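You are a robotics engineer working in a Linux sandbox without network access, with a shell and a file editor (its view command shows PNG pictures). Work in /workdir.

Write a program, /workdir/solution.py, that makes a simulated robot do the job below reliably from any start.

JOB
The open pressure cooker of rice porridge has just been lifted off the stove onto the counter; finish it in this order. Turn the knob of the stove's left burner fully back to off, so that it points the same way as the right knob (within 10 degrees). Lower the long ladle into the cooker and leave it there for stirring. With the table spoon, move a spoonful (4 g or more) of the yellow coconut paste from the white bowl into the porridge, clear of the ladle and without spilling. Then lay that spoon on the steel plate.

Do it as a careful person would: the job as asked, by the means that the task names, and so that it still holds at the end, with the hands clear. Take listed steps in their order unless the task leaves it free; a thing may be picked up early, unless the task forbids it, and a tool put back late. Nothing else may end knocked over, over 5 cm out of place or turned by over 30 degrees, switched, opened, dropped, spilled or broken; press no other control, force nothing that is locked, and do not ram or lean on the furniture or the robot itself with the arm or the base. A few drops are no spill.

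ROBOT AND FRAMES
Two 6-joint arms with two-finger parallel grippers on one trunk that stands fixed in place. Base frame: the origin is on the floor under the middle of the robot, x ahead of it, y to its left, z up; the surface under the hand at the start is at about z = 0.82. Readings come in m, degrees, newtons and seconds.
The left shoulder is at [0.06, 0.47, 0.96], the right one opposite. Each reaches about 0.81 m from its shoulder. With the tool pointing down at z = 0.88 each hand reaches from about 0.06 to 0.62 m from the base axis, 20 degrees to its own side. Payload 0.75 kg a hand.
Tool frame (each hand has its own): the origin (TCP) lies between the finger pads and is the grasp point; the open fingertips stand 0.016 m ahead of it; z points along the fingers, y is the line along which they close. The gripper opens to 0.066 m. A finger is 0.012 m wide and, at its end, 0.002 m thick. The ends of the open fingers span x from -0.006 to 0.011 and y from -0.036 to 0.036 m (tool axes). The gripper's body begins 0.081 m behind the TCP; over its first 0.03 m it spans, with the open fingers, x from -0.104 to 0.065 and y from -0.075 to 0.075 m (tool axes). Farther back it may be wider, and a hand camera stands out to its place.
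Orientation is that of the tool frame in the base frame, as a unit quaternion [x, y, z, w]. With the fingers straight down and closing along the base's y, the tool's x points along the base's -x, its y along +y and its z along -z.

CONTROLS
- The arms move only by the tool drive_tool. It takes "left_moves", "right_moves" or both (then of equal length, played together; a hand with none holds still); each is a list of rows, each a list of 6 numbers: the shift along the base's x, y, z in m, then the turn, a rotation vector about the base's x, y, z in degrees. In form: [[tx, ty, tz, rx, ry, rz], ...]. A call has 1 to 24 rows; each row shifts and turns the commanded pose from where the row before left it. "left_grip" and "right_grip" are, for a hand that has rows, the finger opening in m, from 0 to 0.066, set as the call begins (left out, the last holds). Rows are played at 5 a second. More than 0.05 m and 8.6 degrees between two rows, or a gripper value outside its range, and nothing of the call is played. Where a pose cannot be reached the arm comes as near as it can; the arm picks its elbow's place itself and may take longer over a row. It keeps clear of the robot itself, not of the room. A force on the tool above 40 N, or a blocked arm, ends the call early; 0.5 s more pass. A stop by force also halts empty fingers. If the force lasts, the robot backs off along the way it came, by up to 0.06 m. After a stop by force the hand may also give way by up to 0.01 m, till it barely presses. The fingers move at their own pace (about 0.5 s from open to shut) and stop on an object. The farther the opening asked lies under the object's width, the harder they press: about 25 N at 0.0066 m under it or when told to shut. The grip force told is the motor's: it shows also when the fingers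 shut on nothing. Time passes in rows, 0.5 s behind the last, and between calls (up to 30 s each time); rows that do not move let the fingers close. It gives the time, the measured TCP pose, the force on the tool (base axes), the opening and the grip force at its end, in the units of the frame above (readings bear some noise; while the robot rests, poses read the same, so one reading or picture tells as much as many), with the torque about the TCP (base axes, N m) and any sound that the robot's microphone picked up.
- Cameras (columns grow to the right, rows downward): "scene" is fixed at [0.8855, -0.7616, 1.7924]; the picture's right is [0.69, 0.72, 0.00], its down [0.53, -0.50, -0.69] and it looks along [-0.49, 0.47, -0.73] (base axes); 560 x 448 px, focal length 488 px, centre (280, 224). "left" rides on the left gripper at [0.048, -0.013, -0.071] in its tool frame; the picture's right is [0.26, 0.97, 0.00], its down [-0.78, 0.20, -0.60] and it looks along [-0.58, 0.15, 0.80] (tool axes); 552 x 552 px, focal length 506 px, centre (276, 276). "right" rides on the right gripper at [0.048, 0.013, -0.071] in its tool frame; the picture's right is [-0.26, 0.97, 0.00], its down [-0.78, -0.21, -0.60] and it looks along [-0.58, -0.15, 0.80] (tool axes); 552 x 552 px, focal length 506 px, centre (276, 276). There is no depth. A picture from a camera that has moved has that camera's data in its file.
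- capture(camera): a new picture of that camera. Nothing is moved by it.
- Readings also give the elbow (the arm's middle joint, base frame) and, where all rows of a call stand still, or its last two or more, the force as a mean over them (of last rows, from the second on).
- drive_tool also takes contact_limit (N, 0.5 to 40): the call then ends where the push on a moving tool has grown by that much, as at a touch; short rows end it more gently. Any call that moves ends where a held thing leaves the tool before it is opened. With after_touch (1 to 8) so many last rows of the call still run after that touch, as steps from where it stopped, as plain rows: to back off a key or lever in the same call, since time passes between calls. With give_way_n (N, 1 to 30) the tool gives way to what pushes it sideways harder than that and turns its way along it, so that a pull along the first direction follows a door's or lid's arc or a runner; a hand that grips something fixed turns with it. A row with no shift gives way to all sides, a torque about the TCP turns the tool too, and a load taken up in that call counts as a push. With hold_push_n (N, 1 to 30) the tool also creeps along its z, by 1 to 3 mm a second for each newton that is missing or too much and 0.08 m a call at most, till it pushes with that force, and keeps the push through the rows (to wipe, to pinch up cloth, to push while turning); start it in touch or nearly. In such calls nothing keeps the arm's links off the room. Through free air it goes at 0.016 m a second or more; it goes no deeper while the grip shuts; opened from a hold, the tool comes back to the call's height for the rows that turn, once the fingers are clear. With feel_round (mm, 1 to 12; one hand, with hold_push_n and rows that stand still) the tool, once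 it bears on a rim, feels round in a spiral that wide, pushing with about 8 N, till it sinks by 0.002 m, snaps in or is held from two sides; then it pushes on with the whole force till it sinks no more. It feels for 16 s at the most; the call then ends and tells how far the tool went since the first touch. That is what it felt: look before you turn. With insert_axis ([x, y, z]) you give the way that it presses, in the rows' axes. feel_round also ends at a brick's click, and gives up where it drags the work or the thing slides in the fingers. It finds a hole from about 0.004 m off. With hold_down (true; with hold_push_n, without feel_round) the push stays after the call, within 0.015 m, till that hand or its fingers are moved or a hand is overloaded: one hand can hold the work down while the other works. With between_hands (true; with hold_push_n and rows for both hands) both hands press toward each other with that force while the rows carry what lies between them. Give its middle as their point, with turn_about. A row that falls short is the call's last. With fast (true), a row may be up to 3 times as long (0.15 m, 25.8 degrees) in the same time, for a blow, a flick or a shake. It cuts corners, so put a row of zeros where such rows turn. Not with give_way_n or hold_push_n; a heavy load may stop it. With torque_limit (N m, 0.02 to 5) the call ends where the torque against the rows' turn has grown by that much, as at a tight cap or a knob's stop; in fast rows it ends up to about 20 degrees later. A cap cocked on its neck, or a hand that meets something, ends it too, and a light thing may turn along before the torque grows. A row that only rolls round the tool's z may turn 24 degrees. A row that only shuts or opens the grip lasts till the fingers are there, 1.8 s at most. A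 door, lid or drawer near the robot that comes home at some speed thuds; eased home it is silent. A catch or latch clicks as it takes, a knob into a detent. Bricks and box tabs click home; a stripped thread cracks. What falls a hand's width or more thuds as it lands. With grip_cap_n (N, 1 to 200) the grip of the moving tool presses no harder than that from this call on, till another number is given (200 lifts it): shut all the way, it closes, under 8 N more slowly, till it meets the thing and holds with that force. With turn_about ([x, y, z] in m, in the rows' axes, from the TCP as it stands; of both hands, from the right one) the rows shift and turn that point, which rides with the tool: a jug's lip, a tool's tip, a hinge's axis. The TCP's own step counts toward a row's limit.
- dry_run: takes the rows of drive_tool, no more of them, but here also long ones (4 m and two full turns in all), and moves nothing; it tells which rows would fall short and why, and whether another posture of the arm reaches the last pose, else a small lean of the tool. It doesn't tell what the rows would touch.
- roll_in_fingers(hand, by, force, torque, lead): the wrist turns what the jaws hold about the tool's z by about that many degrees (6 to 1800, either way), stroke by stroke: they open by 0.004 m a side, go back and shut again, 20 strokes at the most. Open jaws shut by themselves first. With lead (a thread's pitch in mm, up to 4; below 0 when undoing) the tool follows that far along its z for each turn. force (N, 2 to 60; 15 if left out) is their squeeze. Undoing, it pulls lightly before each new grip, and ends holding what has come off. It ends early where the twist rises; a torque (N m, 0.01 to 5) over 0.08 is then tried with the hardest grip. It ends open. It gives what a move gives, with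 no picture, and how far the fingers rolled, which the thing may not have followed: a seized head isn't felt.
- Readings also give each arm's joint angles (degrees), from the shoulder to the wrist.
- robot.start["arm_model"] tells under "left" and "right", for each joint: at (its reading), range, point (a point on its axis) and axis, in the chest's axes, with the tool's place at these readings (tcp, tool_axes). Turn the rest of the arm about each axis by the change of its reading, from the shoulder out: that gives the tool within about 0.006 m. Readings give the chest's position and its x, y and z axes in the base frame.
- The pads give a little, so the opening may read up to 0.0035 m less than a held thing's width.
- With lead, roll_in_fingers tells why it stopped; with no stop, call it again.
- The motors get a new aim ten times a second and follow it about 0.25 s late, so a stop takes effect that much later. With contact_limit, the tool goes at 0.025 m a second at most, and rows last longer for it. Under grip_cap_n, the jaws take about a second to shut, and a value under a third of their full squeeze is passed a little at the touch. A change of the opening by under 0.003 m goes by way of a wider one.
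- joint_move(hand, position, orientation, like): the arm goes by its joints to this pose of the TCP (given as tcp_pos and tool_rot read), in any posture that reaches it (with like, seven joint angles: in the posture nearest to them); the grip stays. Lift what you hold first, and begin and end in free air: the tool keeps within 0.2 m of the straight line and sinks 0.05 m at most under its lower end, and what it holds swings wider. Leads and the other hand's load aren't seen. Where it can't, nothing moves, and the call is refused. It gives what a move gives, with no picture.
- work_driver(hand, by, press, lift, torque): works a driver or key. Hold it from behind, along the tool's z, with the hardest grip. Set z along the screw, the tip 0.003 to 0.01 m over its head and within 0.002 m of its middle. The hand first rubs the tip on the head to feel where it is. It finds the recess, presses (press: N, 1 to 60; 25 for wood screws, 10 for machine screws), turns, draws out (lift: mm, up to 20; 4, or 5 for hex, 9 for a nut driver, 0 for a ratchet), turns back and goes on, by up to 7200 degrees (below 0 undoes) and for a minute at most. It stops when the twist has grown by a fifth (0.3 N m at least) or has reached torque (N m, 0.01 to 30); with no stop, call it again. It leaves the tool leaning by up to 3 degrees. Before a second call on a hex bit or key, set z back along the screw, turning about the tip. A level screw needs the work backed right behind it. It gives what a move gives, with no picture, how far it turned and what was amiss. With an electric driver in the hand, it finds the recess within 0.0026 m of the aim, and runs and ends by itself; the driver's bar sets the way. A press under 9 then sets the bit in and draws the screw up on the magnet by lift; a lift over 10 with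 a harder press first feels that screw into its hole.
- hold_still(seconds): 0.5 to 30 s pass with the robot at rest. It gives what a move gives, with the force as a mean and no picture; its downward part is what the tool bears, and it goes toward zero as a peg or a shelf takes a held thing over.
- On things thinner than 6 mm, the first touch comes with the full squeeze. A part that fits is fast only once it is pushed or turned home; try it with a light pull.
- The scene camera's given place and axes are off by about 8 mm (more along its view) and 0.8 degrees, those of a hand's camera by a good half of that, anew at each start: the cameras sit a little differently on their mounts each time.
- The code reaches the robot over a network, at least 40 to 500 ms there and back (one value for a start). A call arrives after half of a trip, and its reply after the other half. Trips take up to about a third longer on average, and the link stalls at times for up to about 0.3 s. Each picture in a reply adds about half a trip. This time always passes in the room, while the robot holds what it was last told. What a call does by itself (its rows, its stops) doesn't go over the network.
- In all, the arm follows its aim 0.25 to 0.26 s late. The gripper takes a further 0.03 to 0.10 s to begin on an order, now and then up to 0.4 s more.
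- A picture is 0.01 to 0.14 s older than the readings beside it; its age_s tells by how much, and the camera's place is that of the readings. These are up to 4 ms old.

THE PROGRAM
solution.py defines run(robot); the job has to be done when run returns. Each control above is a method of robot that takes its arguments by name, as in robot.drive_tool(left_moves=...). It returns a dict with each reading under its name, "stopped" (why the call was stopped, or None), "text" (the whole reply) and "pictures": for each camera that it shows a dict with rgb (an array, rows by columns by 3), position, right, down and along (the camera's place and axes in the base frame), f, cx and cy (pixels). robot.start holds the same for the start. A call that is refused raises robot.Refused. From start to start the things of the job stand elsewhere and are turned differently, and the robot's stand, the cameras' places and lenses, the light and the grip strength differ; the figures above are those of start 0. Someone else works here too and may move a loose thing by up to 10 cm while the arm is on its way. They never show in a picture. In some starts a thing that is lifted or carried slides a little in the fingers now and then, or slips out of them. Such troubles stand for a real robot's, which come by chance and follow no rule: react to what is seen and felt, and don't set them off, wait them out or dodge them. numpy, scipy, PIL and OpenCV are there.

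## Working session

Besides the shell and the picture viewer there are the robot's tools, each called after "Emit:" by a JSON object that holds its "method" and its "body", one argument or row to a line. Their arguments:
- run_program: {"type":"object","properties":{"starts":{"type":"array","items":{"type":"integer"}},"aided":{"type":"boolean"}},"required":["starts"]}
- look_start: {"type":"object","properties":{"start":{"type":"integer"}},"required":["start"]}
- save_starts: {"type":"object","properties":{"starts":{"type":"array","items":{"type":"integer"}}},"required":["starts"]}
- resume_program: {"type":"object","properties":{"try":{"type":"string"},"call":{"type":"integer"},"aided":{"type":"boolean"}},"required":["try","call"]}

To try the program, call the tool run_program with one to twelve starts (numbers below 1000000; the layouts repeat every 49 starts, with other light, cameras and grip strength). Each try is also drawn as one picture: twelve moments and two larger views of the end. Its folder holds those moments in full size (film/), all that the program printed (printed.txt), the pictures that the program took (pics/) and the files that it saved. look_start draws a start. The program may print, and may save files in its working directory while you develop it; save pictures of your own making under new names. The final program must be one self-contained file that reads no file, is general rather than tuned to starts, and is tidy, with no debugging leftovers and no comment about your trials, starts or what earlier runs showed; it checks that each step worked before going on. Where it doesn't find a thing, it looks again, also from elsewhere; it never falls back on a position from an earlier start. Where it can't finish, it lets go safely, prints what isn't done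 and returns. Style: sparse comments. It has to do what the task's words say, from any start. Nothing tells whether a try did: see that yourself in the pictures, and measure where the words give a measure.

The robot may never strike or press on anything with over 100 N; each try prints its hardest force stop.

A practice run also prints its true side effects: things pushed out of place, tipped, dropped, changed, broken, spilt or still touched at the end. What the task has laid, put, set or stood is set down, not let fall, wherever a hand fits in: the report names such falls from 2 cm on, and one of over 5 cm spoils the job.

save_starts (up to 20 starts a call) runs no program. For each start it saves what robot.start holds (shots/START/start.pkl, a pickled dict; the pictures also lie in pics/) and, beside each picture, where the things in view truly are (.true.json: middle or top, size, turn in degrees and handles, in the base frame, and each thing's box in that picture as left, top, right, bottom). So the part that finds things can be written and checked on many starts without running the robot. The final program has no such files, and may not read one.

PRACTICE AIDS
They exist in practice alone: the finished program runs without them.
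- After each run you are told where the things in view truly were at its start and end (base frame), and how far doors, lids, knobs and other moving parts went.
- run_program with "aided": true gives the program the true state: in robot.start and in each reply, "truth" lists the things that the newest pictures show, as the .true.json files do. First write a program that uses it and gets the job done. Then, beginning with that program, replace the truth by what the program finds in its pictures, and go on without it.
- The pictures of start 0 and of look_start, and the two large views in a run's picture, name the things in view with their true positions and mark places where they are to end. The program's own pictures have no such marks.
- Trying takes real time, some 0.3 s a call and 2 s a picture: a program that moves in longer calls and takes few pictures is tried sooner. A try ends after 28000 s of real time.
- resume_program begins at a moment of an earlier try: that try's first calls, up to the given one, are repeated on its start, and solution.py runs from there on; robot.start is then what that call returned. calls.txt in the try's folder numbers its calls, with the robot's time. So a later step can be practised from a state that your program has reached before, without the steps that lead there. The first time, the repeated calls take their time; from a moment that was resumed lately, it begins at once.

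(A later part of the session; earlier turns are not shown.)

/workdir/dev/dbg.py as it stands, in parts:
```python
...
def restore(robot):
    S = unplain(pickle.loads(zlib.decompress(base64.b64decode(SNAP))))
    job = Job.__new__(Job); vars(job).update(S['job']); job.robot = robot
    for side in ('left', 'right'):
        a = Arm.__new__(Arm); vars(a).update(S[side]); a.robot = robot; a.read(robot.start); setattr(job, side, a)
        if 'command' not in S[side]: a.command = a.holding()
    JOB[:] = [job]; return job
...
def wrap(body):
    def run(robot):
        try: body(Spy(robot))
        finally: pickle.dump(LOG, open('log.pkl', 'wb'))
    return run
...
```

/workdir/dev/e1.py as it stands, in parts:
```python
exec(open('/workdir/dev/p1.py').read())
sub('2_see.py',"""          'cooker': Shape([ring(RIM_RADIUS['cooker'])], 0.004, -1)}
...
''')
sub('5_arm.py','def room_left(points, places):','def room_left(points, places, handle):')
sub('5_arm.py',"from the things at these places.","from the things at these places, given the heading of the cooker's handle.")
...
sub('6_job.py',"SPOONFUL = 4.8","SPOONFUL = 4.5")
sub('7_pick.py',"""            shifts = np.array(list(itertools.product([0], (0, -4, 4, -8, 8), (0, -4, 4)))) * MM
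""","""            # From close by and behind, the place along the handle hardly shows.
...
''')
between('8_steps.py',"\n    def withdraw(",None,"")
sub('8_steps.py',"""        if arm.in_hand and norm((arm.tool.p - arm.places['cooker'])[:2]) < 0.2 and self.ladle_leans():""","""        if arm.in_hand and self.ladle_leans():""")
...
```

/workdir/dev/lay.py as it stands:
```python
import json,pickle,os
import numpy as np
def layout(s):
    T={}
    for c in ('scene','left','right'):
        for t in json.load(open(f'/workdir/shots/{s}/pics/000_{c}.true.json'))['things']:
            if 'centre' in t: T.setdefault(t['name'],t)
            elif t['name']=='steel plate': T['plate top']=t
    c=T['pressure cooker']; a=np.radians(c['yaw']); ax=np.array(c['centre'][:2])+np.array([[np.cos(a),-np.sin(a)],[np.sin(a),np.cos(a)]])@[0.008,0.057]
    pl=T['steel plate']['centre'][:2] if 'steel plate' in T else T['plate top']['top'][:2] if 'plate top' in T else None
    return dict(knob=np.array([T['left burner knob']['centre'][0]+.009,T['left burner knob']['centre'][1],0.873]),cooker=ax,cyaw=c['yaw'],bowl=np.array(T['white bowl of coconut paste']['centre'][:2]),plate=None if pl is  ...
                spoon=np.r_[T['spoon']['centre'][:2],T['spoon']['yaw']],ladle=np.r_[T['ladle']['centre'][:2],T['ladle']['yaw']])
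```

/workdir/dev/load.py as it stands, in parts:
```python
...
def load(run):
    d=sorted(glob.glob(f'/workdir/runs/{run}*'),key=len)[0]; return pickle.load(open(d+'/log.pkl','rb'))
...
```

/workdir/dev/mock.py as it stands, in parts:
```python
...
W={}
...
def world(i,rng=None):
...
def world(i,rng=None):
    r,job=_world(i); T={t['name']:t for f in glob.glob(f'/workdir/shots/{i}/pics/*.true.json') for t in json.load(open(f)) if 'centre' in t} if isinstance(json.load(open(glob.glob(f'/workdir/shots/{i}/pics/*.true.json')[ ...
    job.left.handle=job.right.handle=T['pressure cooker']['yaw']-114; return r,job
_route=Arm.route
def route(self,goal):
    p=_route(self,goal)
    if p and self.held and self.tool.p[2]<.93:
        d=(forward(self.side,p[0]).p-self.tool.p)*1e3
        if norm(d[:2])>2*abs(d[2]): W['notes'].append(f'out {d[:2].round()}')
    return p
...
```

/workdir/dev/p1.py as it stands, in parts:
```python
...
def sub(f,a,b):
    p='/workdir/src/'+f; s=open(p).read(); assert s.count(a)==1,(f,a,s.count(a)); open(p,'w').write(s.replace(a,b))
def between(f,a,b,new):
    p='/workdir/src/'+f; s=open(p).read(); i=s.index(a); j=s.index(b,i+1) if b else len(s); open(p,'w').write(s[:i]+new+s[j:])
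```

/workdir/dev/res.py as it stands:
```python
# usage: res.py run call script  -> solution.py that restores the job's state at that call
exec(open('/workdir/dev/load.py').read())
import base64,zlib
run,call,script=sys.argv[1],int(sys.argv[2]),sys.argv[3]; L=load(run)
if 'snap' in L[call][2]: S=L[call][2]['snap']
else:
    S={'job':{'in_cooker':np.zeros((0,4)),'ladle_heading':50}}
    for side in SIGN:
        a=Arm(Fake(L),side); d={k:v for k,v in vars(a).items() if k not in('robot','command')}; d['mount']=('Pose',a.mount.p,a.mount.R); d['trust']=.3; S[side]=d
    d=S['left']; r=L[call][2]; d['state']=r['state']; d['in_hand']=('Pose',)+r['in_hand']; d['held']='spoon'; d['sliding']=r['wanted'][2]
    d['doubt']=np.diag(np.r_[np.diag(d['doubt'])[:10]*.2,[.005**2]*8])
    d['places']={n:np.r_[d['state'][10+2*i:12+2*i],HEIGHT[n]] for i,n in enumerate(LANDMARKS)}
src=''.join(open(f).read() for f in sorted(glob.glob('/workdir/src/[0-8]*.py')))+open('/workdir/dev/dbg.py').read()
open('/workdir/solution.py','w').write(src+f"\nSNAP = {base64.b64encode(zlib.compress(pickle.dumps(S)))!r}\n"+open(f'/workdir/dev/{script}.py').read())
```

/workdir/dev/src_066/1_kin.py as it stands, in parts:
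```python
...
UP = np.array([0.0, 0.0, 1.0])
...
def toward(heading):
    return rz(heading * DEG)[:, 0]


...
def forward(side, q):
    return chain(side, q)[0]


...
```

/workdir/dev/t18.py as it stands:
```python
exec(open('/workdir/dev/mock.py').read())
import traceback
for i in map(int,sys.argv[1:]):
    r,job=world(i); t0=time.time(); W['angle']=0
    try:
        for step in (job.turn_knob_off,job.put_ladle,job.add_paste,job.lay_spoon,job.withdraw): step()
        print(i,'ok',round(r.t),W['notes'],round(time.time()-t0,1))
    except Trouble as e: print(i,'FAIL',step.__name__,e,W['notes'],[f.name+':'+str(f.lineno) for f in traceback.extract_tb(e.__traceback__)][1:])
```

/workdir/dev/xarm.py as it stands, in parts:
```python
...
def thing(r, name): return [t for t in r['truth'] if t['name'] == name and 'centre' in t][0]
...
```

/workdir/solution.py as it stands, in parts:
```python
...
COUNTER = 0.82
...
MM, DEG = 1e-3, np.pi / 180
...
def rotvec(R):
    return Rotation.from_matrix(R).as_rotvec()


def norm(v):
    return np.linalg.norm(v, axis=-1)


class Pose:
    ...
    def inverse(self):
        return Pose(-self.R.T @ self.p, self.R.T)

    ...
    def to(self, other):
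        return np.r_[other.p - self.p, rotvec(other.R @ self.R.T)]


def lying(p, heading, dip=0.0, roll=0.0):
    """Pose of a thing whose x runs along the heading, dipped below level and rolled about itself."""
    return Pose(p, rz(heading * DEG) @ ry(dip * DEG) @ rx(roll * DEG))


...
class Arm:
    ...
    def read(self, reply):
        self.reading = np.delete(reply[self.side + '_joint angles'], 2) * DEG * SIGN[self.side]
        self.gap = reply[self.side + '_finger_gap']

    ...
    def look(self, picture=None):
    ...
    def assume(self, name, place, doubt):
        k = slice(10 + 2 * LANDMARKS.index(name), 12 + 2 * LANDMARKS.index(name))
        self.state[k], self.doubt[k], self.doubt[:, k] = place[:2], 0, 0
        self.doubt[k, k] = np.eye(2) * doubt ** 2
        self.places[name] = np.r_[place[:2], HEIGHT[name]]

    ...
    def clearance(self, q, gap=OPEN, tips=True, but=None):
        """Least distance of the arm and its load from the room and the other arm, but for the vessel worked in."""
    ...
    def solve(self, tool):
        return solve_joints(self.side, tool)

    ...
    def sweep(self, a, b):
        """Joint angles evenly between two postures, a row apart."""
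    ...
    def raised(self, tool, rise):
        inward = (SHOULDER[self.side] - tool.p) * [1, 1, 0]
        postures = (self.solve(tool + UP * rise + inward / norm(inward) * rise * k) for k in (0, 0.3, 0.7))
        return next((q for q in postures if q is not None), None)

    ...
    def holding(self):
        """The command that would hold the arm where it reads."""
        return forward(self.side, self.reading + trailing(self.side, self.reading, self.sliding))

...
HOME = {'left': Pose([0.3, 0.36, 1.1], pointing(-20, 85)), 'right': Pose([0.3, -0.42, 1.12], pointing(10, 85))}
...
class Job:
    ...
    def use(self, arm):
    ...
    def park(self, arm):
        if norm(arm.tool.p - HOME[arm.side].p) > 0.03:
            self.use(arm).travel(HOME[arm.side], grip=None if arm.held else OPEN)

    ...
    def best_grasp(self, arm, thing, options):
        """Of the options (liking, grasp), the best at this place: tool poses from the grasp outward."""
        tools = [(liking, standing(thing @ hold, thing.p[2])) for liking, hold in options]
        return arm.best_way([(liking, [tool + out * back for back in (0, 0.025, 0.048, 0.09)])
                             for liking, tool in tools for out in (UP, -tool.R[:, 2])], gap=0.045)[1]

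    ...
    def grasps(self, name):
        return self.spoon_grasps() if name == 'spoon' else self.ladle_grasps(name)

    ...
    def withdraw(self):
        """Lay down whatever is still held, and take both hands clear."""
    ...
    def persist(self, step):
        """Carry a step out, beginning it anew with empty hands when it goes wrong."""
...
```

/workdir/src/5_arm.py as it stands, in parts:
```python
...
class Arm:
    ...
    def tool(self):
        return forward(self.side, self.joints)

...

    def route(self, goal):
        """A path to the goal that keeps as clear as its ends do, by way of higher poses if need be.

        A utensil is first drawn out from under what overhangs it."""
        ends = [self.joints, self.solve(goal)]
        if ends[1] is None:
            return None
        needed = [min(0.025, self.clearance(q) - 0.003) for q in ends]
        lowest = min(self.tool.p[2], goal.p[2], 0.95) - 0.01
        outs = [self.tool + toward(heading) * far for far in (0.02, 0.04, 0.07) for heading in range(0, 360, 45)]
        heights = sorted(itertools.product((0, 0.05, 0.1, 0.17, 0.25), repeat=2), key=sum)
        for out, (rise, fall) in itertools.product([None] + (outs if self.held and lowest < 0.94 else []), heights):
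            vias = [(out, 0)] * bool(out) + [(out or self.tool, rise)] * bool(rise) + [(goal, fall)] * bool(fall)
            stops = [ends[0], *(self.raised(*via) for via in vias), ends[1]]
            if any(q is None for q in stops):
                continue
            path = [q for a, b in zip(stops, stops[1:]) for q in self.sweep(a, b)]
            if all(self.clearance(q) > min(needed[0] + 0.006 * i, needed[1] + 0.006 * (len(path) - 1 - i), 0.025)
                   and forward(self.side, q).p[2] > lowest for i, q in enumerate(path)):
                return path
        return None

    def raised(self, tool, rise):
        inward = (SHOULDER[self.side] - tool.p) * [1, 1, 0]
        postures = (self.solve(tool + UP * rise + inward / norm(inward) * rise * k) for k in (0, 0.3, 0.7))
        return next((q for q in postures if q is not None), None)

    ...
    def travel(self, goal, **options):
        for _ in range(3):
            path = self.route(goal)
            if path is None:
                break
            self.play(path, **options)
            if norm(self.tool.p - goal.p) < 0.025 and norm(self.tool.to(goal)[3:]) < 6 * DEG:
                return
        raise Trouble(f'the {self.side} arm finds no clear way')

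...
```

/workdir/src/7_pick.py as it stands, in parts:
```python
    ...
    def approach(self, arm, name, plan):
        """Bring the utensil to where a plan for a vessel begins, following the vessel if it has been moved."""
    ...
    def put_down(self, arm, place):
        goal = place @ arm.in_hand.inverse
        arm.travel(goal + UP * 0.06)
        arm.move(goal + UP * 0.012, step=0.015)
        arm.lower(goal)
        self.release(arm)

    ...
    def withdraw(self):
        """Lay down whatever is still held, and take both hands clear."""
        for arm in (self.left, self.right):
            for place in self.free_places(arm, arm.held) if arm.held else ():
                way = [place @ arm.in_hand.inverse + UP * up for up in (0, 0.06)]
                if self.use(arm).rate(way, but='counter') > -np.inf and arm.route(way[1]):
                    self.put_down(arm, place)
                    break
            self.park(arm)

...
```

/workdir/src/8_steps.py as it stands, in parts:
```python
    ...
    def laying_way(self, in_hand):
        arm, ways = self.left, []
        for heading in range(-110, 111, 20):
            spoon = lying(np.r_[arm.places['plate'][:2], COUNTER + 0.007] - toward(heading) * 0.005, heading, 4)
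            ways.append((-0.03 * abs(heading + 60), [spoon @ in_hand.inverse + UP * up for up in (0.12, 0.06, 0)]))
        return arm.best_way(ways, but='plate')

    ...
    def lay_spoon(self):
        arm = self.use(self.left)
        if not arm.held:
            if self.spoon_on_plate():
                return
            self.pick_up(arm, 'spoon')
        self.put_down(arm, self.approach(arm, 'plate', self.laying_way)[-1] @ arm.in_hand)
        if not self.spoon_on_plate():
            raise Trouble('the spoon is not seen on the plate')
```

View /workdir/dev/m1.png

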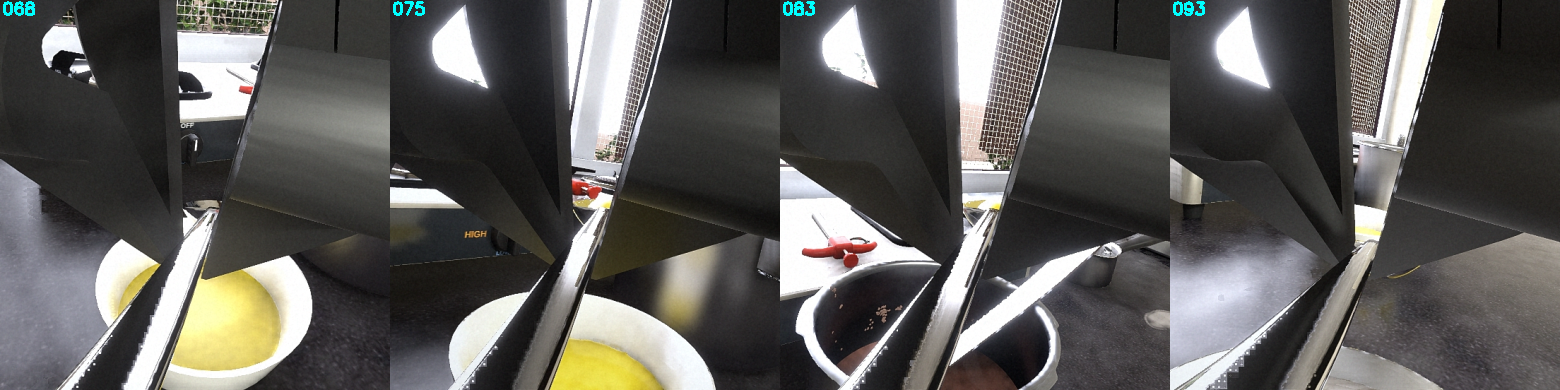

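Emit:
{"method": "run_program", "body": {
  "starts": [748945,403458],
  "aided": true
}}

```text
start 748945: the program ran to its end; ended at 148 s after 94 calls; force stops 1, the hardest at 40 N; side effects: none; picture: runs/074_start748945/film.png
truly, at the start (base frame, m): left burner knob middle [0.666, 0.02, 0.873], turned to 90.0 degrees (shut 0.0, open 180.0); ladle middle [0.249, -0.388, 0.825], turned -89.0 degrees; pressure cooker middle [0.432, -0.177, 0.89], turned 0.0 degrees; spoon middle [0.32, 0.11, 0.829], turned -60.0 degrees; white bowl of coconut paste middle [0.491, 0.109, 0.85], turned 73.0 degrees; steel plate top [0.32, 0.325, 0.821], turned 89.0 degrees; steel tumbler middle [0.56, 0.78, 0.866], turned -90.0 degrees; steel bowl middle [0.58, 0.655, 0.845], turned -90.0 degrees
truly, at the end (base frame, m): left burner knob middle [0.666, 0.02, 0.873], turned to -0.0 degrees (shut 0.0, open 180.0); ladle middle [0.401, -0.166, 0.93], turned -131.0 degrees; pressure cooker middle [0.432, -0.177, 0.89], turned 0.0 degrees; spoon middle [0.318, 0.326, 0.836], turned -68.0 degrees; white bowl of coconut paste middle [0.494, 0.107, 0.85], turned 72.0 degrees; steel plate top [0.32, 0.326, 0.821], turned 89.0 degrees; steel plate middle [0.32, 0.326, 0.83], turned 89.0 degrees; steel bowl middle [0.585, 0.51, 0.845], turned -90.0 degrees
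truly, parts that move: left burner knob turns from 0 (shut) to 180 (open) degrees: 90 at the start, -0 to 90 on the way, -0 at the end; lighter button slides from 0 (shut) to 14 (open) mm: -0 at the start, -0 to -0 on the way, -0 at the end; right burner knob turns from 0 (shut) to 180 (open) degrees: 0 at the start, 0 to 0 on the way, 0 at the end
 ladle #23 None
 hold spoon #62 [  2 -10   1   0  76]
 g 16.8 #72
 tip r 60 off ladle 58 z 32
 fl 170 #82
 fl 701 #92
[15, 45, 82, 92]

start 403458: the program ran to its end; ended at 200 s after 124 calls; force stops 0; side effects: none; picture: runs/074_start403458/film.png
truly, at the start (base frame, m): left burner knob middle [0.666, 0.07, 0.873], turned to 90.0 degrees (shut 0.0, open 180.0); ladle middle [0.298, -0.347, 0.825], turned -89.0 degrees; pressure cooker middle [0.461, -0.062, 0.89], turned -90.0 degrees; spoon middle [0.25, 0.154, 0.829], turned -94.0 degrees; white bowl of coconut paste middle [0.468, 0.146, 0.85], turned 91.0 degrees; steel plate top [0.323, 0.405, 0.821], turned 23.0 degrees; steel plate middle [0.323, 0.405, 0.83], turned 23.0 degrees
truly, at the end (base frame, m): left burner knob middle [0.666, 0.07, 0.873], turned to -0.0 degrees (shut 0.0, open 180.0); ladle middle [0.509, -0.127, 0.928], turned -109.0 degrees; pressure cooker middle [0.461, -0.063, 0.89], turned -91.0 degrees; spoon middle [0.323, 0.413, 0.839], turned -69.0 degrees; white bowl of coconut paste middle [0.469, 0.146, 0.85], turned 91.0 degrees; steel plate top [0.323, 0.405, 0.821], turned 22.0 degrees; steel plate middle [0.323, 0.405, 0.83], turned 22.0 degrees; steel bowl middle [0.585, 0.56, 0.845], turned -90.0 degrees
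truly, parts that move: left burner knob turns from 0 (shut) to 180 (open) degrees: 90 at the start, -0 to 90 on the way, -0 at the end; lighter button slides from 0 (shut) to 14 (open) mm: -0 at the start, -0 to -0 on the way, -0 at the end; right burner knob turns from 0 (shut) to 180 (open) degrees: 0 at the start, 0 to 0 on the way, 0 at the end
 hold ladle #23 [ -4   7  -7   0 241]
 MOVED spoon #48 [57. -4.  0.]
 MOVED spoon #49 [9. 0. 0.]
 spoon #49 None
 hold spoon #61 [ -9  11 -43 -10  88]
 !! #62 ['stopped in row 3 (left hand): the held thing left the tool']
Trying again: the spoon has slipped from the fingers.
 hold spoon #81 [ 5  4 -2  0 76]
 hold spoon #86 [ 4 -5  6 -1 76]
 g 3.6 #92
 g 5.1 #102
 tip r 64 off ladle 73 z 32
 fl 1082 #112
 fl 607 #122
[8, 33, 112, 122]
```

```bash
cd /workdir; cat src/*.py > solution.py; cat > dev/t81.py <<'E'
exec(open('/workdir/dev/mock.py').read())
rng=np.random.default_rng(int(sys.argv[1])); t0=time.time(); n=bad=0
def why(arm,goal):
    ends=[arm.joints,arm.solve(goal)]; path=arm.sweep(*ends)
    return f"clear0 {arm.clearance(ends[0])*1e3:.0f} direct {[round(arm.clearance(q)*1e3) for q in path][:6]} raised {[arm.raised(arm.tool,r) is not None for r in (.05,.1,.17)]} q {arm.joints/DEG}"
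while time.time()-t0<float(sys.argv[2]):
    i=int(rng.choice([29,29,34,24,1,36,41,3])); r,job=world(i); name=rng.choice(['ladle','spoon'],p=[.65,.35]); arm=job.right if name=='ladle' else job.left
    for a in (job.left,job.right): a.assume('plate',W['places']['plate'],.005); a.assume('knob',W['places']['knob'],.005)
    try: job.park(job.left); job.park(job.right)
    except Trouble:
        job.park(job.right); job.park(job.left)
    job.use(arm); thing=W[name]; thing=lying(thing.p+np.r_[rng.normal(0,.02,2),0],thing.heading+rng.normal(0,8))
    opts=job.grasps(name)
    for k in range(5):
        way=job.best_grasp(arm,thing,[(l+rng.normal(0,3*k),h) for l,h in opts])
        if not way: break
        for w in way[:3]:
            q=arm.solve(w+rng.normal(0,.002,3))
            if q is None: continue
            arm.reading=q; arm.gap=0; arm.held=None; n+=1; t1=time.time()
            if arm.route(HOME[arm.side]) is None: bad+=1; print(i,name,(w.p*1e3).round(),why(arm,HOME[arm.side]),round(time.time()-t1,1)) if bad<7 else 0
print(n,bad)
E
nproc; (timeout 200 python dev/t81.py 1 50 & timeout 200 python dev/t81.py 2 50; wait)
```

```text
2
34 ladle [ 272. -384.  839.] clear0 14 direct [13, 22, 9, 17, 27, 48] raised [True, True, True] q [   3.4   -7.9  150.7   36.2   38.4 -107.3] 0.1
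34 ladle [ 270. -393.  862.] clear0 19 direct [23, 20, 22, 28, 36, 54] raised [True, True, True] q [   1.1  -12.6  148.8   31.7   44.7 -103.7] 0.1
29 ladle [ 270. -394.  839.] clear0 25 direct [21, 30, 19, 16, 23, 30] raised [True, True, True] q [ -10.4    1.3  148.3   48.3   50.4 -140. ] 0.1
29 ladle [ 270. -394.  864.] clear0 24 direct [26, 26, 18, 23, 30, 38] raised [True, True, True] q [ -10.9   -4.8  147.1   44.1   55.7 -133.7] 0.1
34 ladle [ 288. -394.  839.] clear0 17 direct [26, 34, 13, 17, 22, 37] raised [True, True, True] q [ -11.6    1.2  148.7   52.9   47.3 -137.1] 0.1
34 ladle [ 288. -394.  864.] clear0 33 direct [37, 18, 15, 21, 29, 45] raised [True, True, True] q [ -10.9   -4.9  147.6   48.6   51.5 -129.4] 0.1
465 88
1 ladle [ 316. -174.  841.] clear0 12 direct [-8, -17, -7, -13, 9, 6] raised [True, True, True] q [ 62.3  39.   85.  -27.1  90.6 161.1] 0.1
1 ladle [ 311. -158.  859.] clear0 20 direct [2, -2, 2, 2, -2, 1] raised [True, True, True] q [ 64.4  39.5  79.6 -26.1  95.7 160.5] 0.1
1 ladle [ 311. -158.  859.] clear0 15 direct [2, -3, 2, 1, -1, 3] raised [True, True, True] q [ 63.9  38.8  81.1 -26.3  94.9 160.4] 0.1
1 ladle [ 318. -158.  839.] clear0 11 direct [-12, -24, -6, -7, 3, 2] raised [True, True, True] q [ 60.8  43.2  76.7 -21.3  96.8 151.9] 0.1
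1 ladle [ 318. -158.  839.] clear0 13 direct [-11, -24, -6, -8, 3, -1] raised [True, True, True] q [ 61.   44.1  75.2 -21.2  97.4 151.9] 0.1
1 ladle [ 312. -165.  843.] clear0 15 direct [7, -2, -3, 3, -2, 12] raised [True, True, True] q [ 63.2  26.2 101.5 -28.4  66.6 168.2] 0.1
493 113
```

```bash
cd /workdir; cat > dev/e2.py <<'E'
exec(open('/workdir/dev/p1.py').read())
between('5_arm.py', '    def route(', '    def raised(', '''    def route(self, goal, margin=0.025):
        """A path to the goal that keeps as clear as its ends do, by way of higher poses if need be.

        A low hand or its load is first drawn out from under what overhangs it."""
        ends = [self.joints, self.solve(goal)]
        if ends[1] is None:
            return None
        needed = [min(margin, self.clearance(q) - 0.003) for q in ends]
        lowest = min(self.tool.p[2], goal.p[2], 0.95) - 0.01
        aside = [toward(heading) + UP * (not self.held) for heading in range(0, 360, 45)] + [-self.tool.R[:, 2]]
        outs = [self.tool + way * far for far in (0.02, 0.04, 0.07) for way in aside if self.tool.p[2] < 0.95]
        heights = sorted(itertools.product((0, 0.05, 0.1, 0.17, 0.25), repeat=2), key=sum)
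        for out, (rise, fall) in itertools.product([None] + outs, heights):
            vias = [(out, 0)] * bool(out) + [(out or self.tool, rise)] * bool(rise) + [(goal, fall)] * bool(fall)
            stops = [ends[0], *(self.raised(*via) for via in vias), ends[1]]
            if any(q is None for q in stops):
                continue
            path = [q for a, b in zip(stops, stops[1:]) for q in self.sweep(a, b)]
            if all(self.clearance(q) > min(needed[0] + 0.006 * i, needed[1] + 0.006 * (len(path) - 1 - i), margin)
                   and forward(self.side, q).p[2] > lowest for i, q in enumerate(path)):
                return path
        return None

''')
sub('5_arm.py', "            path = self.route(goal)\n", "            path = self.route(goal) or self.route(goal, 0.008)\n")
sub('7_pick.py', "way = [place @ arm.in_hand.inverse + UP * up for up in (0, 0.06)]", "way = [place @ arm.as_taken.inverse + UP * up for up in (0, 0.06)]")
sub('7_pick.py', '''        goal = place @ arm.in_hand.inverse
''', '''        """A spoon that has tipped between the pads turns back level as it comes to bear."""
        goal = place @ arm.as_taken.inverse
''')
sub('8_steps.py', "        self.put_down(arm, self.approach(arm, 'plate', self.laying_way)[-1] @ arm.in_hand)\n",
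 "        way = self.approach(arm, 'plate', lambda _: self.laying_way(arm.as_taken))\n        self.put_down(arm, way[-1] @ arm.as_taken)\n")
E
python dev/e2.py; python - <<'E'
p='/workdir/dev/mock.py'; s=open(p).read()
s=s.replace("def route(self,goal):\n    p=_route(self,goal)","def route(self,goal,*a):\n    p=_route(self,goal,*a)"); open(p,'w').write(s)
p='/workdir/dev/t81.py'; s=open(p).read()
s=s.replace("            if arm.route(HOME[arm.side]) is None: bad+=1;","            p=arm.route(HOME[arm.side]); first+=p is None; p=p or arm.route(HOME[arm.side],.008); slow=max(slow,time.time()-t1)\n            if p is None: bad+=1;").replace("n=bad=0","n=bad=first=slow=0").replace("print(n,bad)","print(n,first,bad,slow)"); open(p,'w').write(s)
E
(timeout 200 python dev/t81.py 1 60 & timeout 200 python dev/t81.py 2 60; wait)
```

```text
330 0 0 1.9519193172454834
328 0 0 1.935990810394287
```

```bash
cd /workdir; cat > dev/x80.py <<'E'
def body(robot):
    job = restore(robot); arm = job.left
    arm.command = arm.holding(); job.right.command = job.right.holding(); arm.held = 'spoon'
    arm.as_taken = arm.in_hand = arm.tool.inverse @ (lying(np.r_[arm.places['plate'][:2], COUNTER + 0.007] - toward(-70) * 0.005, -70, 4) + UP * 0.12)
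    print('as taken', arm.as_taken.inverse.p * 1e3, rotvec(arm.as_taken.inverse.R) / DEG)
    arm.look(); print('tipped', norm(arm.as_taken.to(arm.in_hand)[3:]) / DEG)
    job.persist(job.lay_spoon); job.withdraw()
run = wrap(body)
E
cat > dev/x81.py <<'E'
def body(robot):
    job = restore(robot); arm = job.right
    arm.command = arm.holding(); job.left.command = job.left.holding(); arm.held = None
    job.withdraw()
    job.persist(job.put_ladle); job.withdraw()
run = wrap(body)
E
python dev/res.py 074_start403458 115 x80; ls -la solution.py
```

```text
-rw-r--r-- 1 agent agent 6708457 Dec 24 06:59 solution.py
```

Emit:
{"method": "resume_program", "body": {
  "try": "073_start403458",
  "call": 76,
  "aided": true
}}

```text
start 403458: the program ran to its end; ended at 143 s after 13 calls; force stops 0; side effects: none; picture: runs/075_start403458/film.png
truly, at the start (base frame, m): left burner knob middle [0.666, 0.07, 0.873], turned to 90.0 degrees (shut 0.0, open 180.0); ladle middle [0.298, -0.347, 0.825], turned -89.0 degrees; pressure cooker middle [0.461, -0.062, 0.89], turned -90.0 degrees; spoon middle [0.25, 0.154, 0.829], turned -94.0 degrees; white bowl of coconut paste middle [0.468, 0.146, 0.85], turned 91.0 degrees; steel plate top [0.323, 0.405, 0.821], turned 23.0 degrees; steel plate middle [0.323, 0.405, 0.83], turned 23.0 degrees
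truly, at the end (base frame, m): left burner knob middle [0.666, 0.07, 0.873], turned to -0.0 degrees (shut 0.0, open 180.0); ladle middle [0.51, -0.129, 0.929], turned -106.0 degrees; pressure cooker middle [0.461, -0.062, 0.89], turned -91.0 degrees; spoon middle [0.318, 0.415, 0.839], turned -70.0 degrees; white bowl of coconut paste middle [0.47, 0.143, 0.85], turned 92.0 degrees; steel plate top [0.323, 0.405, 0.821], turned 23.0 degrees; steel plate middle [0.323, 0.405, 0.83], turned 23.0 degrees; steel bowl middle [0.585, 0.56, 0.845], turned -90.0 degrees
truly, parts that move: left burner knob turns from 0 (shut) to 180 (open) degrees: 90 at the start, -0 to 90 on the way, -0 at the end; lighter button slides from 0 (shut) to 14 (open) mm: -0 at the start, -0 to -0 on the way, -0 at the end; right burner knob turns from 0 (shut) to 180 (open) degrees: 0 at the start, 0 to 0 on the way, 0 at the end
as taken [-25.1  -3.4  15.3] [ -0.9 132.2   0.6]
tipped 0.0
 hold spoon #2 [ -5   1 -11  13  67]
 hold spoon #6 [ -4   1 -10   4  67]
 fl 636 #11
```

```bash
cd /workdir; python - <<'E'
exec(open('/workdir/dev/load.py').read())
L=load('074_start748945'); print([i for i,l in enumerate(L) if 'snap' in l[2] and l[2]['snap']['right']['held']][:3])
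E
python dev/res.py 074_start748945 32 x81
```

```text
[35, 36, 37]
```

Emit:
{"method": "resume_program", "body": {
  "try": "073_start748945",
  "call": 35,
  "aided": true
}}

```text
start 748945: the program ran to its end; ended at 127 s after 47 calls; force stops 1, the hardest at 40 N; side effects: none; picture: runs/076_start748945/film.png
truly, at the start (base frame, m): left burner knob middle [0.666, 0.02, 0.873], turned to 90.0 degrees (shut 0.0, open 180.0); ladle middle [0.249, -0.388, 0.825], turned -89.0 degrees; pressure cooker middle [0.432, -0.177, 0.89], turned 0.0 degrees; spoon middle [0.32, 0.11, 0.829], turned -60.0 degrees; white bowl of coconut paste middle [0.491, 0.109, 0.85], turned 73.0 degrees; steel plate top [0.32, 0.325, 0.821], turned 89.0 degrees; steel tumbler middle [0.56, 0.78, 0.866], turned -90.0 degrees; steel bowl middle [0.58, 0.655, 0.845], turned -90.0 degrees
truly, at the end (base frame, m): left burner knob middle [0.666, 0.02, 0.873], turned to -0.0 degrees (shut 0.0, open 180.0); ladle middle [0.403, -0.163, 0.928], turned -129.0 degrees; pressure cooker middle [0.432, -0.177, 0.89], turned 0.0 degrees; spoon middle [0.32, 0.11, 0.829], turned -60.0 degrees; white bowl of coconut paste middle [0.491, 0.109, 0.85], turned 73.0 degrees; steel plate top [0.32, 0.325, 0.821], turned 89.0 degrees; steel plate middle [0.32, 0.325, 0.83], turned 89.0 degrees; steel bowl middle [0.585, 0.51, 0.845], turned -90.0 degrees
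truly, parts that move: left burner knob turns from 0 (shut) to 180 (open) degrees: 90 at the start, -0 to 90 on the way, -0 at the end; lighter button slides from 0 (shut) to 14 (open) mm: -0 at the start, -0 to -0 on the way, -0 at the end; right burner knob turns from 0 (shut) to 180 (open) degrees: 0 at the start, 0 to 0 on the way, 0 at the end; left store cupboard door turns from 0 (shut) to 108 (open) degrees: 0 at the start, 0 to 0 on the way, 0 at the end
 !! #16 ['stopped in row 7 (right hand): the held thing left the too']
Trying again: the ladle has slipped from the fingers.
 leans False #21 50 vs 87.0 10
 upturned ladle #27 [ 2.9 32.2  1.4] 1.0 s0.87/0.79
 leans True #46 38 vs 51.0 37
```

```bash
cd /workdir; cat src/*.py > solution.py
```

```text
(no output)
```

```bash
cd /workdir; cat src/*.py > solution.py; python -m py_compile solution.py && echo ok; awk 'length>120' solution.py | wc -l; wc solution.py; cp solution.py dev/clean_077.py; diff dev/clean_071.py solution.py; timeout 100 python dev/t18.py 0 1 29 41 43
```

```text
ok
0
 1576 10123 79592 solution.py
899c899
<     def route(self, goal):
---
>     def route(self, goal, margin=0.025):
902c902
<         A utensil is first drawn out from under what overhangs it."""
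---
>         A low hand or its load is first drawn out from under what overhangs it."""
906c906
<         needed = [min(0.025, self.clearance(q) - 0.003) for q in ends]
---
>         needed = [min(margin, self.clearance(q) - 0.003) for q in ends]
908c908,909
<         outs = [self.tool + toward(heading) * far for far in (0.02, 0.04, 0.07) for heading in range(0, 360, 45)]
---
>         aside = [toward(heading) + UP * (not self.held) for heading in range(0, 360, 45)] + [-self.tool.R[:, 2]]
>         outs = [self.tool + way * far for far in (0.02, 0.04, 0.07) for way in aside if self.tool.p[2] < 0.95]
910c911
<         for out, (rise, fall) in itertools.product([None] + (outs if self.held and lowest < 0.94 else []), heights):
---
>         for out, (rise, fall) in itertools.product([None] + outs, heights):
916c917
<             if all(self.clearance(q) > min(needed[0] + 0.006 * i, needed[1] + 0.006 * (len(path) - 1 - i), 0.025)
---
>             if all(self.clearance(q) > min(needed[0] + 0.006 * i, needed[1] + 0.006 * (len(path) - 1 - i), margin)
977c978
<             path = self.route(goal)
---
>             path = self.route(goal) or self.route(goal, 0.008)
1355c1356,1357
<         goal = place @ arm.in_hand.inverse
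---
>         """A spoon that has tipped between the pads turns back level as it comes to bear."""
>         goal = place @ arm.as_taken.inverse
1370c1372
<                 way = [place @ arm.in_hand.inverse + UP * up for up in (0, 0.06)]
---
>                 way = [place @ arm.as_taken.inverse + UP * up for up in (0, 0.06)]
1555c1557,1558
<         self.put_down(arm, self.approach(arm, 'plate', self.laying_way)[-1] @ arm.in_hand)
---
>         way = self.approach(arm, 'plate', lambda _: self.laying_way(arm.as_taken))
>         self.put_down(arm, way[-1] @ arm.as_taken)
0 ok 133 ['ladle h50 r0 hold -180 ease 22', 'rel ladle', 'out [ 9. 29.]', 'rel spoon', 'rel spoon'] 3.5
1 ok 127 ['ladle h50 r-0 hold -180 ease 32', 'rel ladle', 'rel spoon'] 2.5
29 ok 111 ['ladle h50 r0 hold 180 ease 29', 'rel ladle', 'rel spoon'] 2.2
41 ok 114 ['ladle h60 r-24 hold -167 ease 6', 'rel ladle', 'out [20.  0.]', 'out [20.  0.]', 'rel spoon'] 3.1
43 ok 111 ['ladle h50 r-0 hold 180 ease 28', 'rel ladle', 'out [33.  6.]', 'out [33.  6.]', 'rel spoon'] 2.5
```

Emit:
{"method": "run_program", "body": {
  "starts": [742174,796544,160649,847554,742886,299136,761640,805149,15329,517175]
}}

```text
start 742174: the program ran to its end; ended at 147 s after 92 calls; force stops 0; side effects: none; picture: runs/077_start742174/film.png
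truly, at the start (base frame, m): left burner knob middle [0.666, 0.02, 0.873], turned to 90.0 degrees (shut 0.0, open 180.0); ladle middle [0.298, -0.397, 0.825], turned -89.0 degrees; pressure cooker middle [0.493, -0.219, 0.89], turned 5.0 degrees; spoon middle [0.267, 0.124, 0.829], turned -101.0 degrees; white bowl of coconut paste middle [0.488, 0.129, 0.85], turned -14.0 degrees; steel plate top [0.376, 0.38, 0.821], turned 165.0 degrees; steel plate middle [0.376, 0.38, 0.83], turned 165.0 degrees
truly, at the end (base frame, m): left burner knob middle [0.666, 0.02, 0.873], turned to -0.0 degrees (shut 0.0, open 180.0); ladle middle [0.46, -0.204, 0.927], turned -131.0 degrees; pressure cooker middle [0.493, -0.219, 0.89], turned 5.0 degrees; spoon middle [0.376, 0.381, 0.837], turned -70.0 degrees; white bowl of coconut paste middle [0.492, 0.126, 0.85], turned -14.0 degrees; steel plate top [0.376, 0.38, 0.821], turned 165.0 degrees; steel plate middle [0.376, 0.38, 0.83], turned 165.0 degrees; steel bowl middle [0.585, 0.51, 0.845], turned -90.0 degrees
truly, parts that move: left burner knob turns from 0 (shut) to 180 (open) degrees: 90 at the start, -0 to 90 on the way, -0 at the end; lighter button slides from 0 (shut) to 14 (open) mm: -0 at the start, -0 to -0 on the way, -0 at the end; right burner knob turns from 0 (shut) to 180 (open) degrees: 0 at the start, 0 to 0 on the way, 0 at the end

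start 796544: the program ran to its end; ended at 182 s after 111 calls; force stops 1, the hardest at 40 N; side effects: none; picture: runs/077_start796544/film.png
truly, at the start (base frame, m): left burner knob middle [0.666, -0.03, 0.873], turned to 90.0 degrees (shut 0.0, open 180.0); ladle middle [0.322, -0.579, 0.825], turned -87.0 degrees; pressure cooker middle [0.506, -0.277, 0.89], turned 6.0 degrees; spoon middle [0.281, 0.014, 0.829], turned -73.0 degrees; white bowl of coconut paste middle [0.492, 0.043, 0.85], turned 138.0 degrees; steel plate top [0.358, 0.412, 0.821], turned 6.0 degrees
truly, at the end (base frame, m): left burner knob middle [0.666, -0.03, 0.873], turned to -0.0 degrees (shut 0.0, open 180.0); ladle middle [0.462, -0.255, 0.928], turned -131.0 degrees; pressure cooker middle [0.506, -0.277, 0.89], turned 6.0 degrees; spoon middle [0.357, 0.423, 0.839], turned -70.0 degrees; white bowl of coconut paste middle [0.493, 0.042, 0.85], turned 137.0 degrees; steel plate top [0.358, 0.412, 0.821], turned 6.0 degrees; steel plate middle [0.358, 0.412, 0.83], turned 6.0 degrees; steel bowl middle [0.585, 0.46, 0.845], turned -90.0 degrees; right burner knob middle [0.666, -0.341, 0.873], turned to 0.0 degrees (shut 0.0, open 180.0)
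truly, parts that move: left burner knob turns from 0 (shut) to 180 (open) degrees: 90 at the start, -0 to 90 on the way, -0 at the end; lighter button slides from 0 (shut) to 14 (open) mm: -0 at the start, -0 to -0 on the way, -0 at the end; right burner knob turns from 0 (shut) to 180 (open) degrees: 0 at the start, 0 to 0 on the way, 0 at the end

start 160649: the program ran to its end; ended at 164 s after 95 calls; force stops 0; side effects: none; picture: runs/077_start160649/film.png
truly, at the start (base frame, m): left burner knob middle [0.666, 0.02, 0.873], turned to 90.0 degrees (shut 0.0, open 180.0); ladle middle [0.298, -0.397, 0.825], turned -89.0 degrees; pressure cooker middle [0.432, -0.177, 0.89], turned 0.0 degrees; spoon middle [0.294, 0.147, 0.829], turned -137.0 degrees; white bowl of coconut paste middle [0.494, 0.199, 0.85], turned 88.0 degrees; steel plate top [0.351, 0.424, 0.821], turned 152.0 degrees
truly, at the end (base frame, m): left burner knob middle [0.666, 0.02, 0.873], turned to -0.0 degrees (shut 0.0, open 180.0); ladle middle [0.401, -0.162, 0.928], turned -131.0 degrees; pressure cooker middle [0.432, -0.177, 0.89], turned 0.0 degrees; spoon middle [0.348, 0.436, 0.84], turned -69.0 degrees; white bowl of coconut paste middle [0.497, 0.198, 0.85], turned 86.0 degrees; steel plate top [0.351, 0.424, 0.821], turned 152.0 degrees; steel plate middle [0.351, 0.424, 0.83], turned 152.0 degrees; steel bowl middle [0.585, 0.51, 0.845], turned -90.0 degrees
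truly, parts that move: left burner knob turns from 0 (shut) to 180 (open) degrees: 90 at the start, -0 to 90 on the way, -0 at the end; lighter button slides from 0 (shut) to 14 (open) mm: -0 at the start, -0 to -0 on the way, -0 at the end; right burner knob turns from 0 (shut) to 180 (open) degrees: 0 at the start, 0 to 0 on the way, 0 at the end

start 847554: the program ran to its end; ended at 182 s after 103 calls; force stops 0; side effects: none; picture: runs/077_start847554/film.png
truly, at the start (base frame, m): left burner knob middle [0.666, 0.02, 0.873], turned to 90.0 degrees (shut 0.0, open 180.0); ladle middle [0.301, -0.163, 0.825], turned 88.0 degrees; pressure cooker middle [0.476, -0.243, 0.89], turned 5.0 degrees; spoon middle [0.292, 0.101, 0.829], turned 155.0 degrees; white bowl of coconut paste middle [0.488, 0.166, 0.85], turned 96.0 degrees; steel plate top [0.386, 0.447, 0.821], turned -92.0 degrees
truly, at the end (base frame, m): left burner knob middle [0.666, 0.02, 0.873], turned to -0.0 degrees (shut 0.0, open 180.0); ladle middle [0.441, -0.233, 0.93], turned -130.0 degrees; pressure cooker middle [0.476, -0.243, 0.89], turned 5.0 degrees; spoon middle [0.386, 0.448, 0.836], turned -69.0 degrees; white bowl of coconut paste middle [0.495, 0.161, 0.85], turned 96.0 degrees; steel plate top [0.386, 0.447, 0.821], turned -92.0 degrees; steel plate middle [0.386, 0.447, 0.83], turned -92.0 degrees; steel bowl middle [0.585, 0.51, 0.845], turned -90.0 degrees
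truly, parts that move: left burner knob turns from 0 (shut) to 180 (open) degrees: 90 at the start, -0 to 90 on the way, -0 at the end; lighter button slides from 0 (shut) to 14 (open) mm: -0 at the start, -0 to -0 on the way, -0 at the end; right burner knob turns from 0 (shut) to 180 (open) degrees: 0 at the start, 0 to 0 on the way, 0 at the end

start 742886: the program ran to its end; ended at 169 s after 85 calls; force stops 0; side effects: none; picture: runs/077_start742886/film.png
truly, at the start (base frame, m): left burner knob middle [0.666, 0.07, 0.873], turned to 90.0 degrees (shut 0.0, open 180.0); ladle middle [0.298, -0.347, 0.825], turned -89.0 degrees; pressure cooker middle [0.432, -0.127, 0.89], turned 0.0 degrees; spoon middle [0.289, 0.163, 0.829], turned -36.0 degrees; white bowl of coconut paste middle [0.461, 0.169, 0.85], turned 176.0 degrees; steel plate top [0.34, 0.405, 0.821], turned 175.0 degrees; steel plate middle [0.34, 0.405, 0.83], turned 175.0 degrees
truly, at the end (base frame, m): left burner knob middle [0.666, 0.07, 0.873], turned to -0.0 degrees (shut 0.0, open 180.0); ladle middle [0.4, -0.111, 0.928], turned -132.0 degrees; pressure cooker middle [0.432, -0.127, 0.89], turned 0.0 degrees; spoon middle [0.34, 0.404, 0.835], turned -69.0 degrees; white bowl of coconut paste middle [0.466, 0.164, 0.85], turned 174.0 degrees; steel plate top [0.34, 0.405, 0.821], turned 175.0 degrees; steel plate middle [0.34, 0.405, 0.83], turned 175.0 degrees; steel bowl middle [0.585, 0.56, 0.845], turned -90.0 degrees
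truly, parts that move: left burner knob turns from 0 (shut) to 180 (open) degrees: 90 at the start, -0 to 90 on the way, -0 at the end; lighter button slides from 0 (shut) to 14 (open) mm: -0 at the start, -0 to -0 on the way, -0 at the end; right burner knob turns from 0 (shut) to 180 (open) degrees: 0 at the start, 0 to 0 on the way, 0 at the end; right pot cupboard door turns from 0 (shut) to 108 (open) degrees: 0 at the start, 0 to 0 on the way, 0 at the end; left pot cupboard door turns from 0 (shut) to 108 (open) degrees: 0 at the start, 0 to 0 on the way, 0 at the end

start 299136: the program ran to its end; ended at 163 s after 88 calls; force stops 0; side effects: none; picture: runs/077_start299136/film.png
truly, at the start (base frame, m): left burner knob middle [0.666, 0.02, 0.873], turned to 90.0 degrees (shut 0.0, open 180.0); ladle middle [0.298, -0.397, 0.825], turned -89.0 degrees; pressure cooker middle [0.432, -0.177, 0.89], turned 0.0 degrees; spoon middle [0.303, 0.116, 0.829], turned 47.0 degrees; white bowl of coconut paste middle [0.466, 0.181, 0.85], turned -89.0 degrees; steel plate top [0.334, 0.417, 0.821], turned -139.0 degrees
truly, at the end (base frame, m): left burner knob middle [0.666, 0.02, 0.873], turned to -0.0 degrees (shut 0.0, open 180.0); ladle middle [0.401, -0.161, 0.928], turned -132.0 degrees; pressure cooker middle [0.432, -0.177, 0.89], turned 0.0 degrees; spoon middle [0.333, 0.417, 0.837], turned -71.0 degrees; white bowl of coconut paste middle [0.472, 0.174, 0.85], turned -88.0 degrees; steel plate top [0.334, 0.417, 0.821], turned -139.0 degrees; steel plate middle [0.334, 0.417, 0.83], turned -139.0 degrees; steel bowl middle [0.585, 0.51, 0.845], turned -90.0 degrees
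truly, parts that move: left burner knob turns from 0 (shut) to 180 (open) degrees: 90 at the start, -0 to 90 on the way, -0 at the end; lighter button slides from 0 (shut) to 14 (open) mm: -0 at the start, -0 to -0 on the way, -0 at the end; right burner knob turns from 0 (shut) to 180 (open) degrees: 0 at the start, 0 to 0 on the way, 0 at the end; right pot cupboard door turns from 0 (shut) to 108 (open) degrees: 0 at the start, 0 to 0 on the way, 0 at the end

start 761640: the program ran to its end; ended at 149 s after 85 calls; force stops 1, the hardest at 40 N; side effects: none; picture: runs/077_start761640/film.png
truly, at the start (base frame, m): left burner knob middle [0.666, 0.02, 0.873], turned to 90.0 degrees (shut 0.0, open 180.0); ladle middle [0.298, -0.397, 0.825], turned -89.0 degrees; pressure cooker middle [0.432, -0.177, 0.89], turned 0.0 degrees; spoon middle [0.292, 0.118, 0.829], turned -43.0 degrees; white bowl of coconut paste middle [0.47, 0.13, 0.85], turned -90.0 degrees; steel plate top [0.365, 0.35, 0.821], turned 23.0 degrees; steel plate middle [0.365, 0.35, 0.83], turned 23.0 degrees
truly, at the end (base frame, m): left burner knob middle [0.666, 0.02, 0.873], turned to 5.8 degrees (shut 0.0, open 180.0); ladle middle [0.402, -0.161, 0.927], turned -132.0 degrees; pressure cooker middle [0.432, -0.177, 0.89], turned 0.0 degrees; spoon middle [0.364, 0.35, 0.836], turned -70.0 degrees; white bowl of coconut paste middle [0.472, 0.128, 0.85], turned -90.0 degrees; steel plate top [0.365, 0.35, 0.821], turned 23.0 degrees; steel plate middle [0.365, 0.35, 0.83], turned 23.0 degrees; steel bowl middle [0.585, 0.51, 0.845], turned -90.0 degrees
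truly, parts that move: left burner knob turns from 0 (shut) to 180 (open) degrees: 90 at the start, 5.8 to 90 on the way, 5.8 at the end; lighter button slides from 0 (shut) to 14 (open) mm: -0 at the start, -0 to -0 on the way, -0 at the end; right burner knob turns from 0 (shut) to 180 (open) degrees: 0 at the start, 0 to 0 on the way, 0 at the end; right pot cupboard door turns from 0 (shut) to 108 (open) degrees: 0 at the start, 0 to 0 on the way, 0 at the end

start 805149: the program ran to its end; ended at 137 s after 87 calls; force stops 0; side effects: none; picture: runs/077_start805149/film.png
truly, at the start (base frame, m): left burner knob middle [0.666, 0.02, 0.873], turned to 90.0 degrees (shut 0.0, open 180.0); ladle middle [0.298, -0.397, 0.825], turned -89.0 degrees; pressure cooker middle [0.432, -0.177, 0.89], turned 0.0 degrees; spoon middle [0.32, 0.11, 0.829], turned -60.0 degrees; white bowl of coconut paste middle [0.47, 0.13, 0.85], turned -90.0 degrees; steel plate top [0.352, 0.39, 0.821], turned -137.0 degrees; steel plate middle [0.352, 0.39, 0.83], turned -137.0 degrees
truly, at the end (base frame, m): left burner knob middle [0.666, 0.02, 0.873], turned to 0.4 degrees (shut 0.0, open 180.0); ladle middle [0.402, -0.162, 0.928], turned -131.0 degrees; pressure cooker middle [0.432, -0.177, 0.89], turned 0.0 degrees; spoon middle [0.353, 0.391, 0.836], turned -71.0 degrees; white bowl of coconut paste middle [0.475, 0.125, 0.85], turned -90.0 degrees; steel plate top [0.352, 0.39, 0.821], turned -137.0 degrees; steel plate middle [0.352, 0.39, 0.83], turned -137.0 degrees; steel bowl middle [0.585, 0.51, 0.845], turned -90.0 degrees
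truly, parts that move: left burner knob turns from 0 (shut) to 180 (open) degrees: 90 at the start, 0.4 to 90 on the way, 0.4 at the end; lighter button slides from 0 (shut) to 14 (open) mm: -0 at the start, -0 to -0 on the way, -0 at the end; right burner knob turns from 0 (shut) to 180 (open) degrees: 0 at the start, 0 to 0 on the way, 0 at the end

start 15329: the program ran to its end; ended at 221 s after 140 calls; force stops 0; side effects: none; picture: runs/077_start15329/film.png
truly, at the start (base frame, m): left burner knob middle [0.666, 0.07, 0.873], turned to 90.0 degrees (shut 0.0, open 180.0); ladle middle [0.298, -0.347, 0.825], turned -89.0 degrees; pressure cooker middle [0.461, -0.062, 0.89], turned -90.0 degrees; spoon middle [0.25, 0.154, 0.829], turned -94.0 degrees; white bowl of coconut paste middle [0.468, 0.146, 0.85], turned 91.0 degrees; steel plate top [0.323, 0.405, 0.821], turned 23.0 degrees; steel plate middle [0.323, 0.405, 0.83], turned 23.0 degrees
truly, at the end (base frame, m): left burner knob middle [0.666, 0.07, 0.873], turned to -0.0 degrees (shut 0.0, open 180.0); ladle middle [0.514, -0.123, 0.925], turned -107.0 degrees; pressure cooker middle [0.461, -0.062, 0.89], turned -90.0 degrees; spoon middle [0.322, 0.408, 0.837], turned -70.0 degrees; white bowl of coconut paste middle [0.473, 0.143, 0.85], turned 90.0 degrees; steel plate top [0.323, 0.405, 0.821], turned 22.0 degrees; steel plate middle [0.323, 0.405, 0.83], turned 22.0 degrees; steel bowl middle [0.585, 0.56, 0.845], turned -90.0 degrees
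truly, parts that move: left burner knob turns from 0 (shut) to 180 (open) degrees: 90 at the start, -0 to 90 on the way, -0 at the end; lighter button slides from 0 (shut) to 14 (open) mm: -0 at the start, -0 to -0 on the way, -0 at the end; right burner knob turns from 0 (shut) to 180 (open) degrees: 0 at the start, 0 to 0 on the way, 0 at the end

start 517175: the program ran to its end; ended at 155 s after 88 calls; force stops 1, the hardest at 40 N; side effects: none; picture: runs/077_start517175/film.png
truly, at the start (base frame, m): left burner knob middle [0.666, 0.02, 0.873], turned to 90.0 degrees (shut 0.0, open 180.0); ladle middle [0.249, -0.388, 0.825], turned -89.0 degrees; pressure cooker middle [0.432, -0.177, 0.89], turned 0.0 degrees; spoon middle [0.32, 0.11, 0.829], turned -60.0 degrees; white bowl of coconut paste middle [0.491, 0.109, 0.85], turned 73.0 degrees; steel plate top [0.32, 0.325, 0.821], turned 89.0 degrees; steel plate middle [0.32, 0.325, 0.83], turned 89.0 degrees
truly, at the end (base frame, m): left burner knob middle [0.666, 0.02, 0.873], turned to -0.0 degrees (shut 0.0, open 180.0); ladle middle [0.403, -0.166, 0.929], turned -130.0 degrees; pressure cooker middle [0.432, -0.177, 0.89], turned 0.0 degrees; spoon middle [0.321, 0.326, 0.837], turned -68.0 degrees; white bowl of coconut paste middle [0.495, 0.106, 0.85], turned 73.0 degrees; steel plate top [0.32, 0.325, 0.821], turned 89.0 degrees; steel plate middle [0.32, 0.325, 0.83], turned 89.0 degrees
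truly, parts that move: left burner knob turns from 0 (shut) to 180 (open) degrees: 90 at the start, -0 to 90 on the way, -0 at the end; lighter button slides from 0 (shut) to 14 (open) mm: -0 at the start, -0 to -0 on the way, -0 at the end; right burner knob turns from 0 (shut) to 180 (open) degrees: 0 at the start, 0 to 0 on the way, 0 at the end
```

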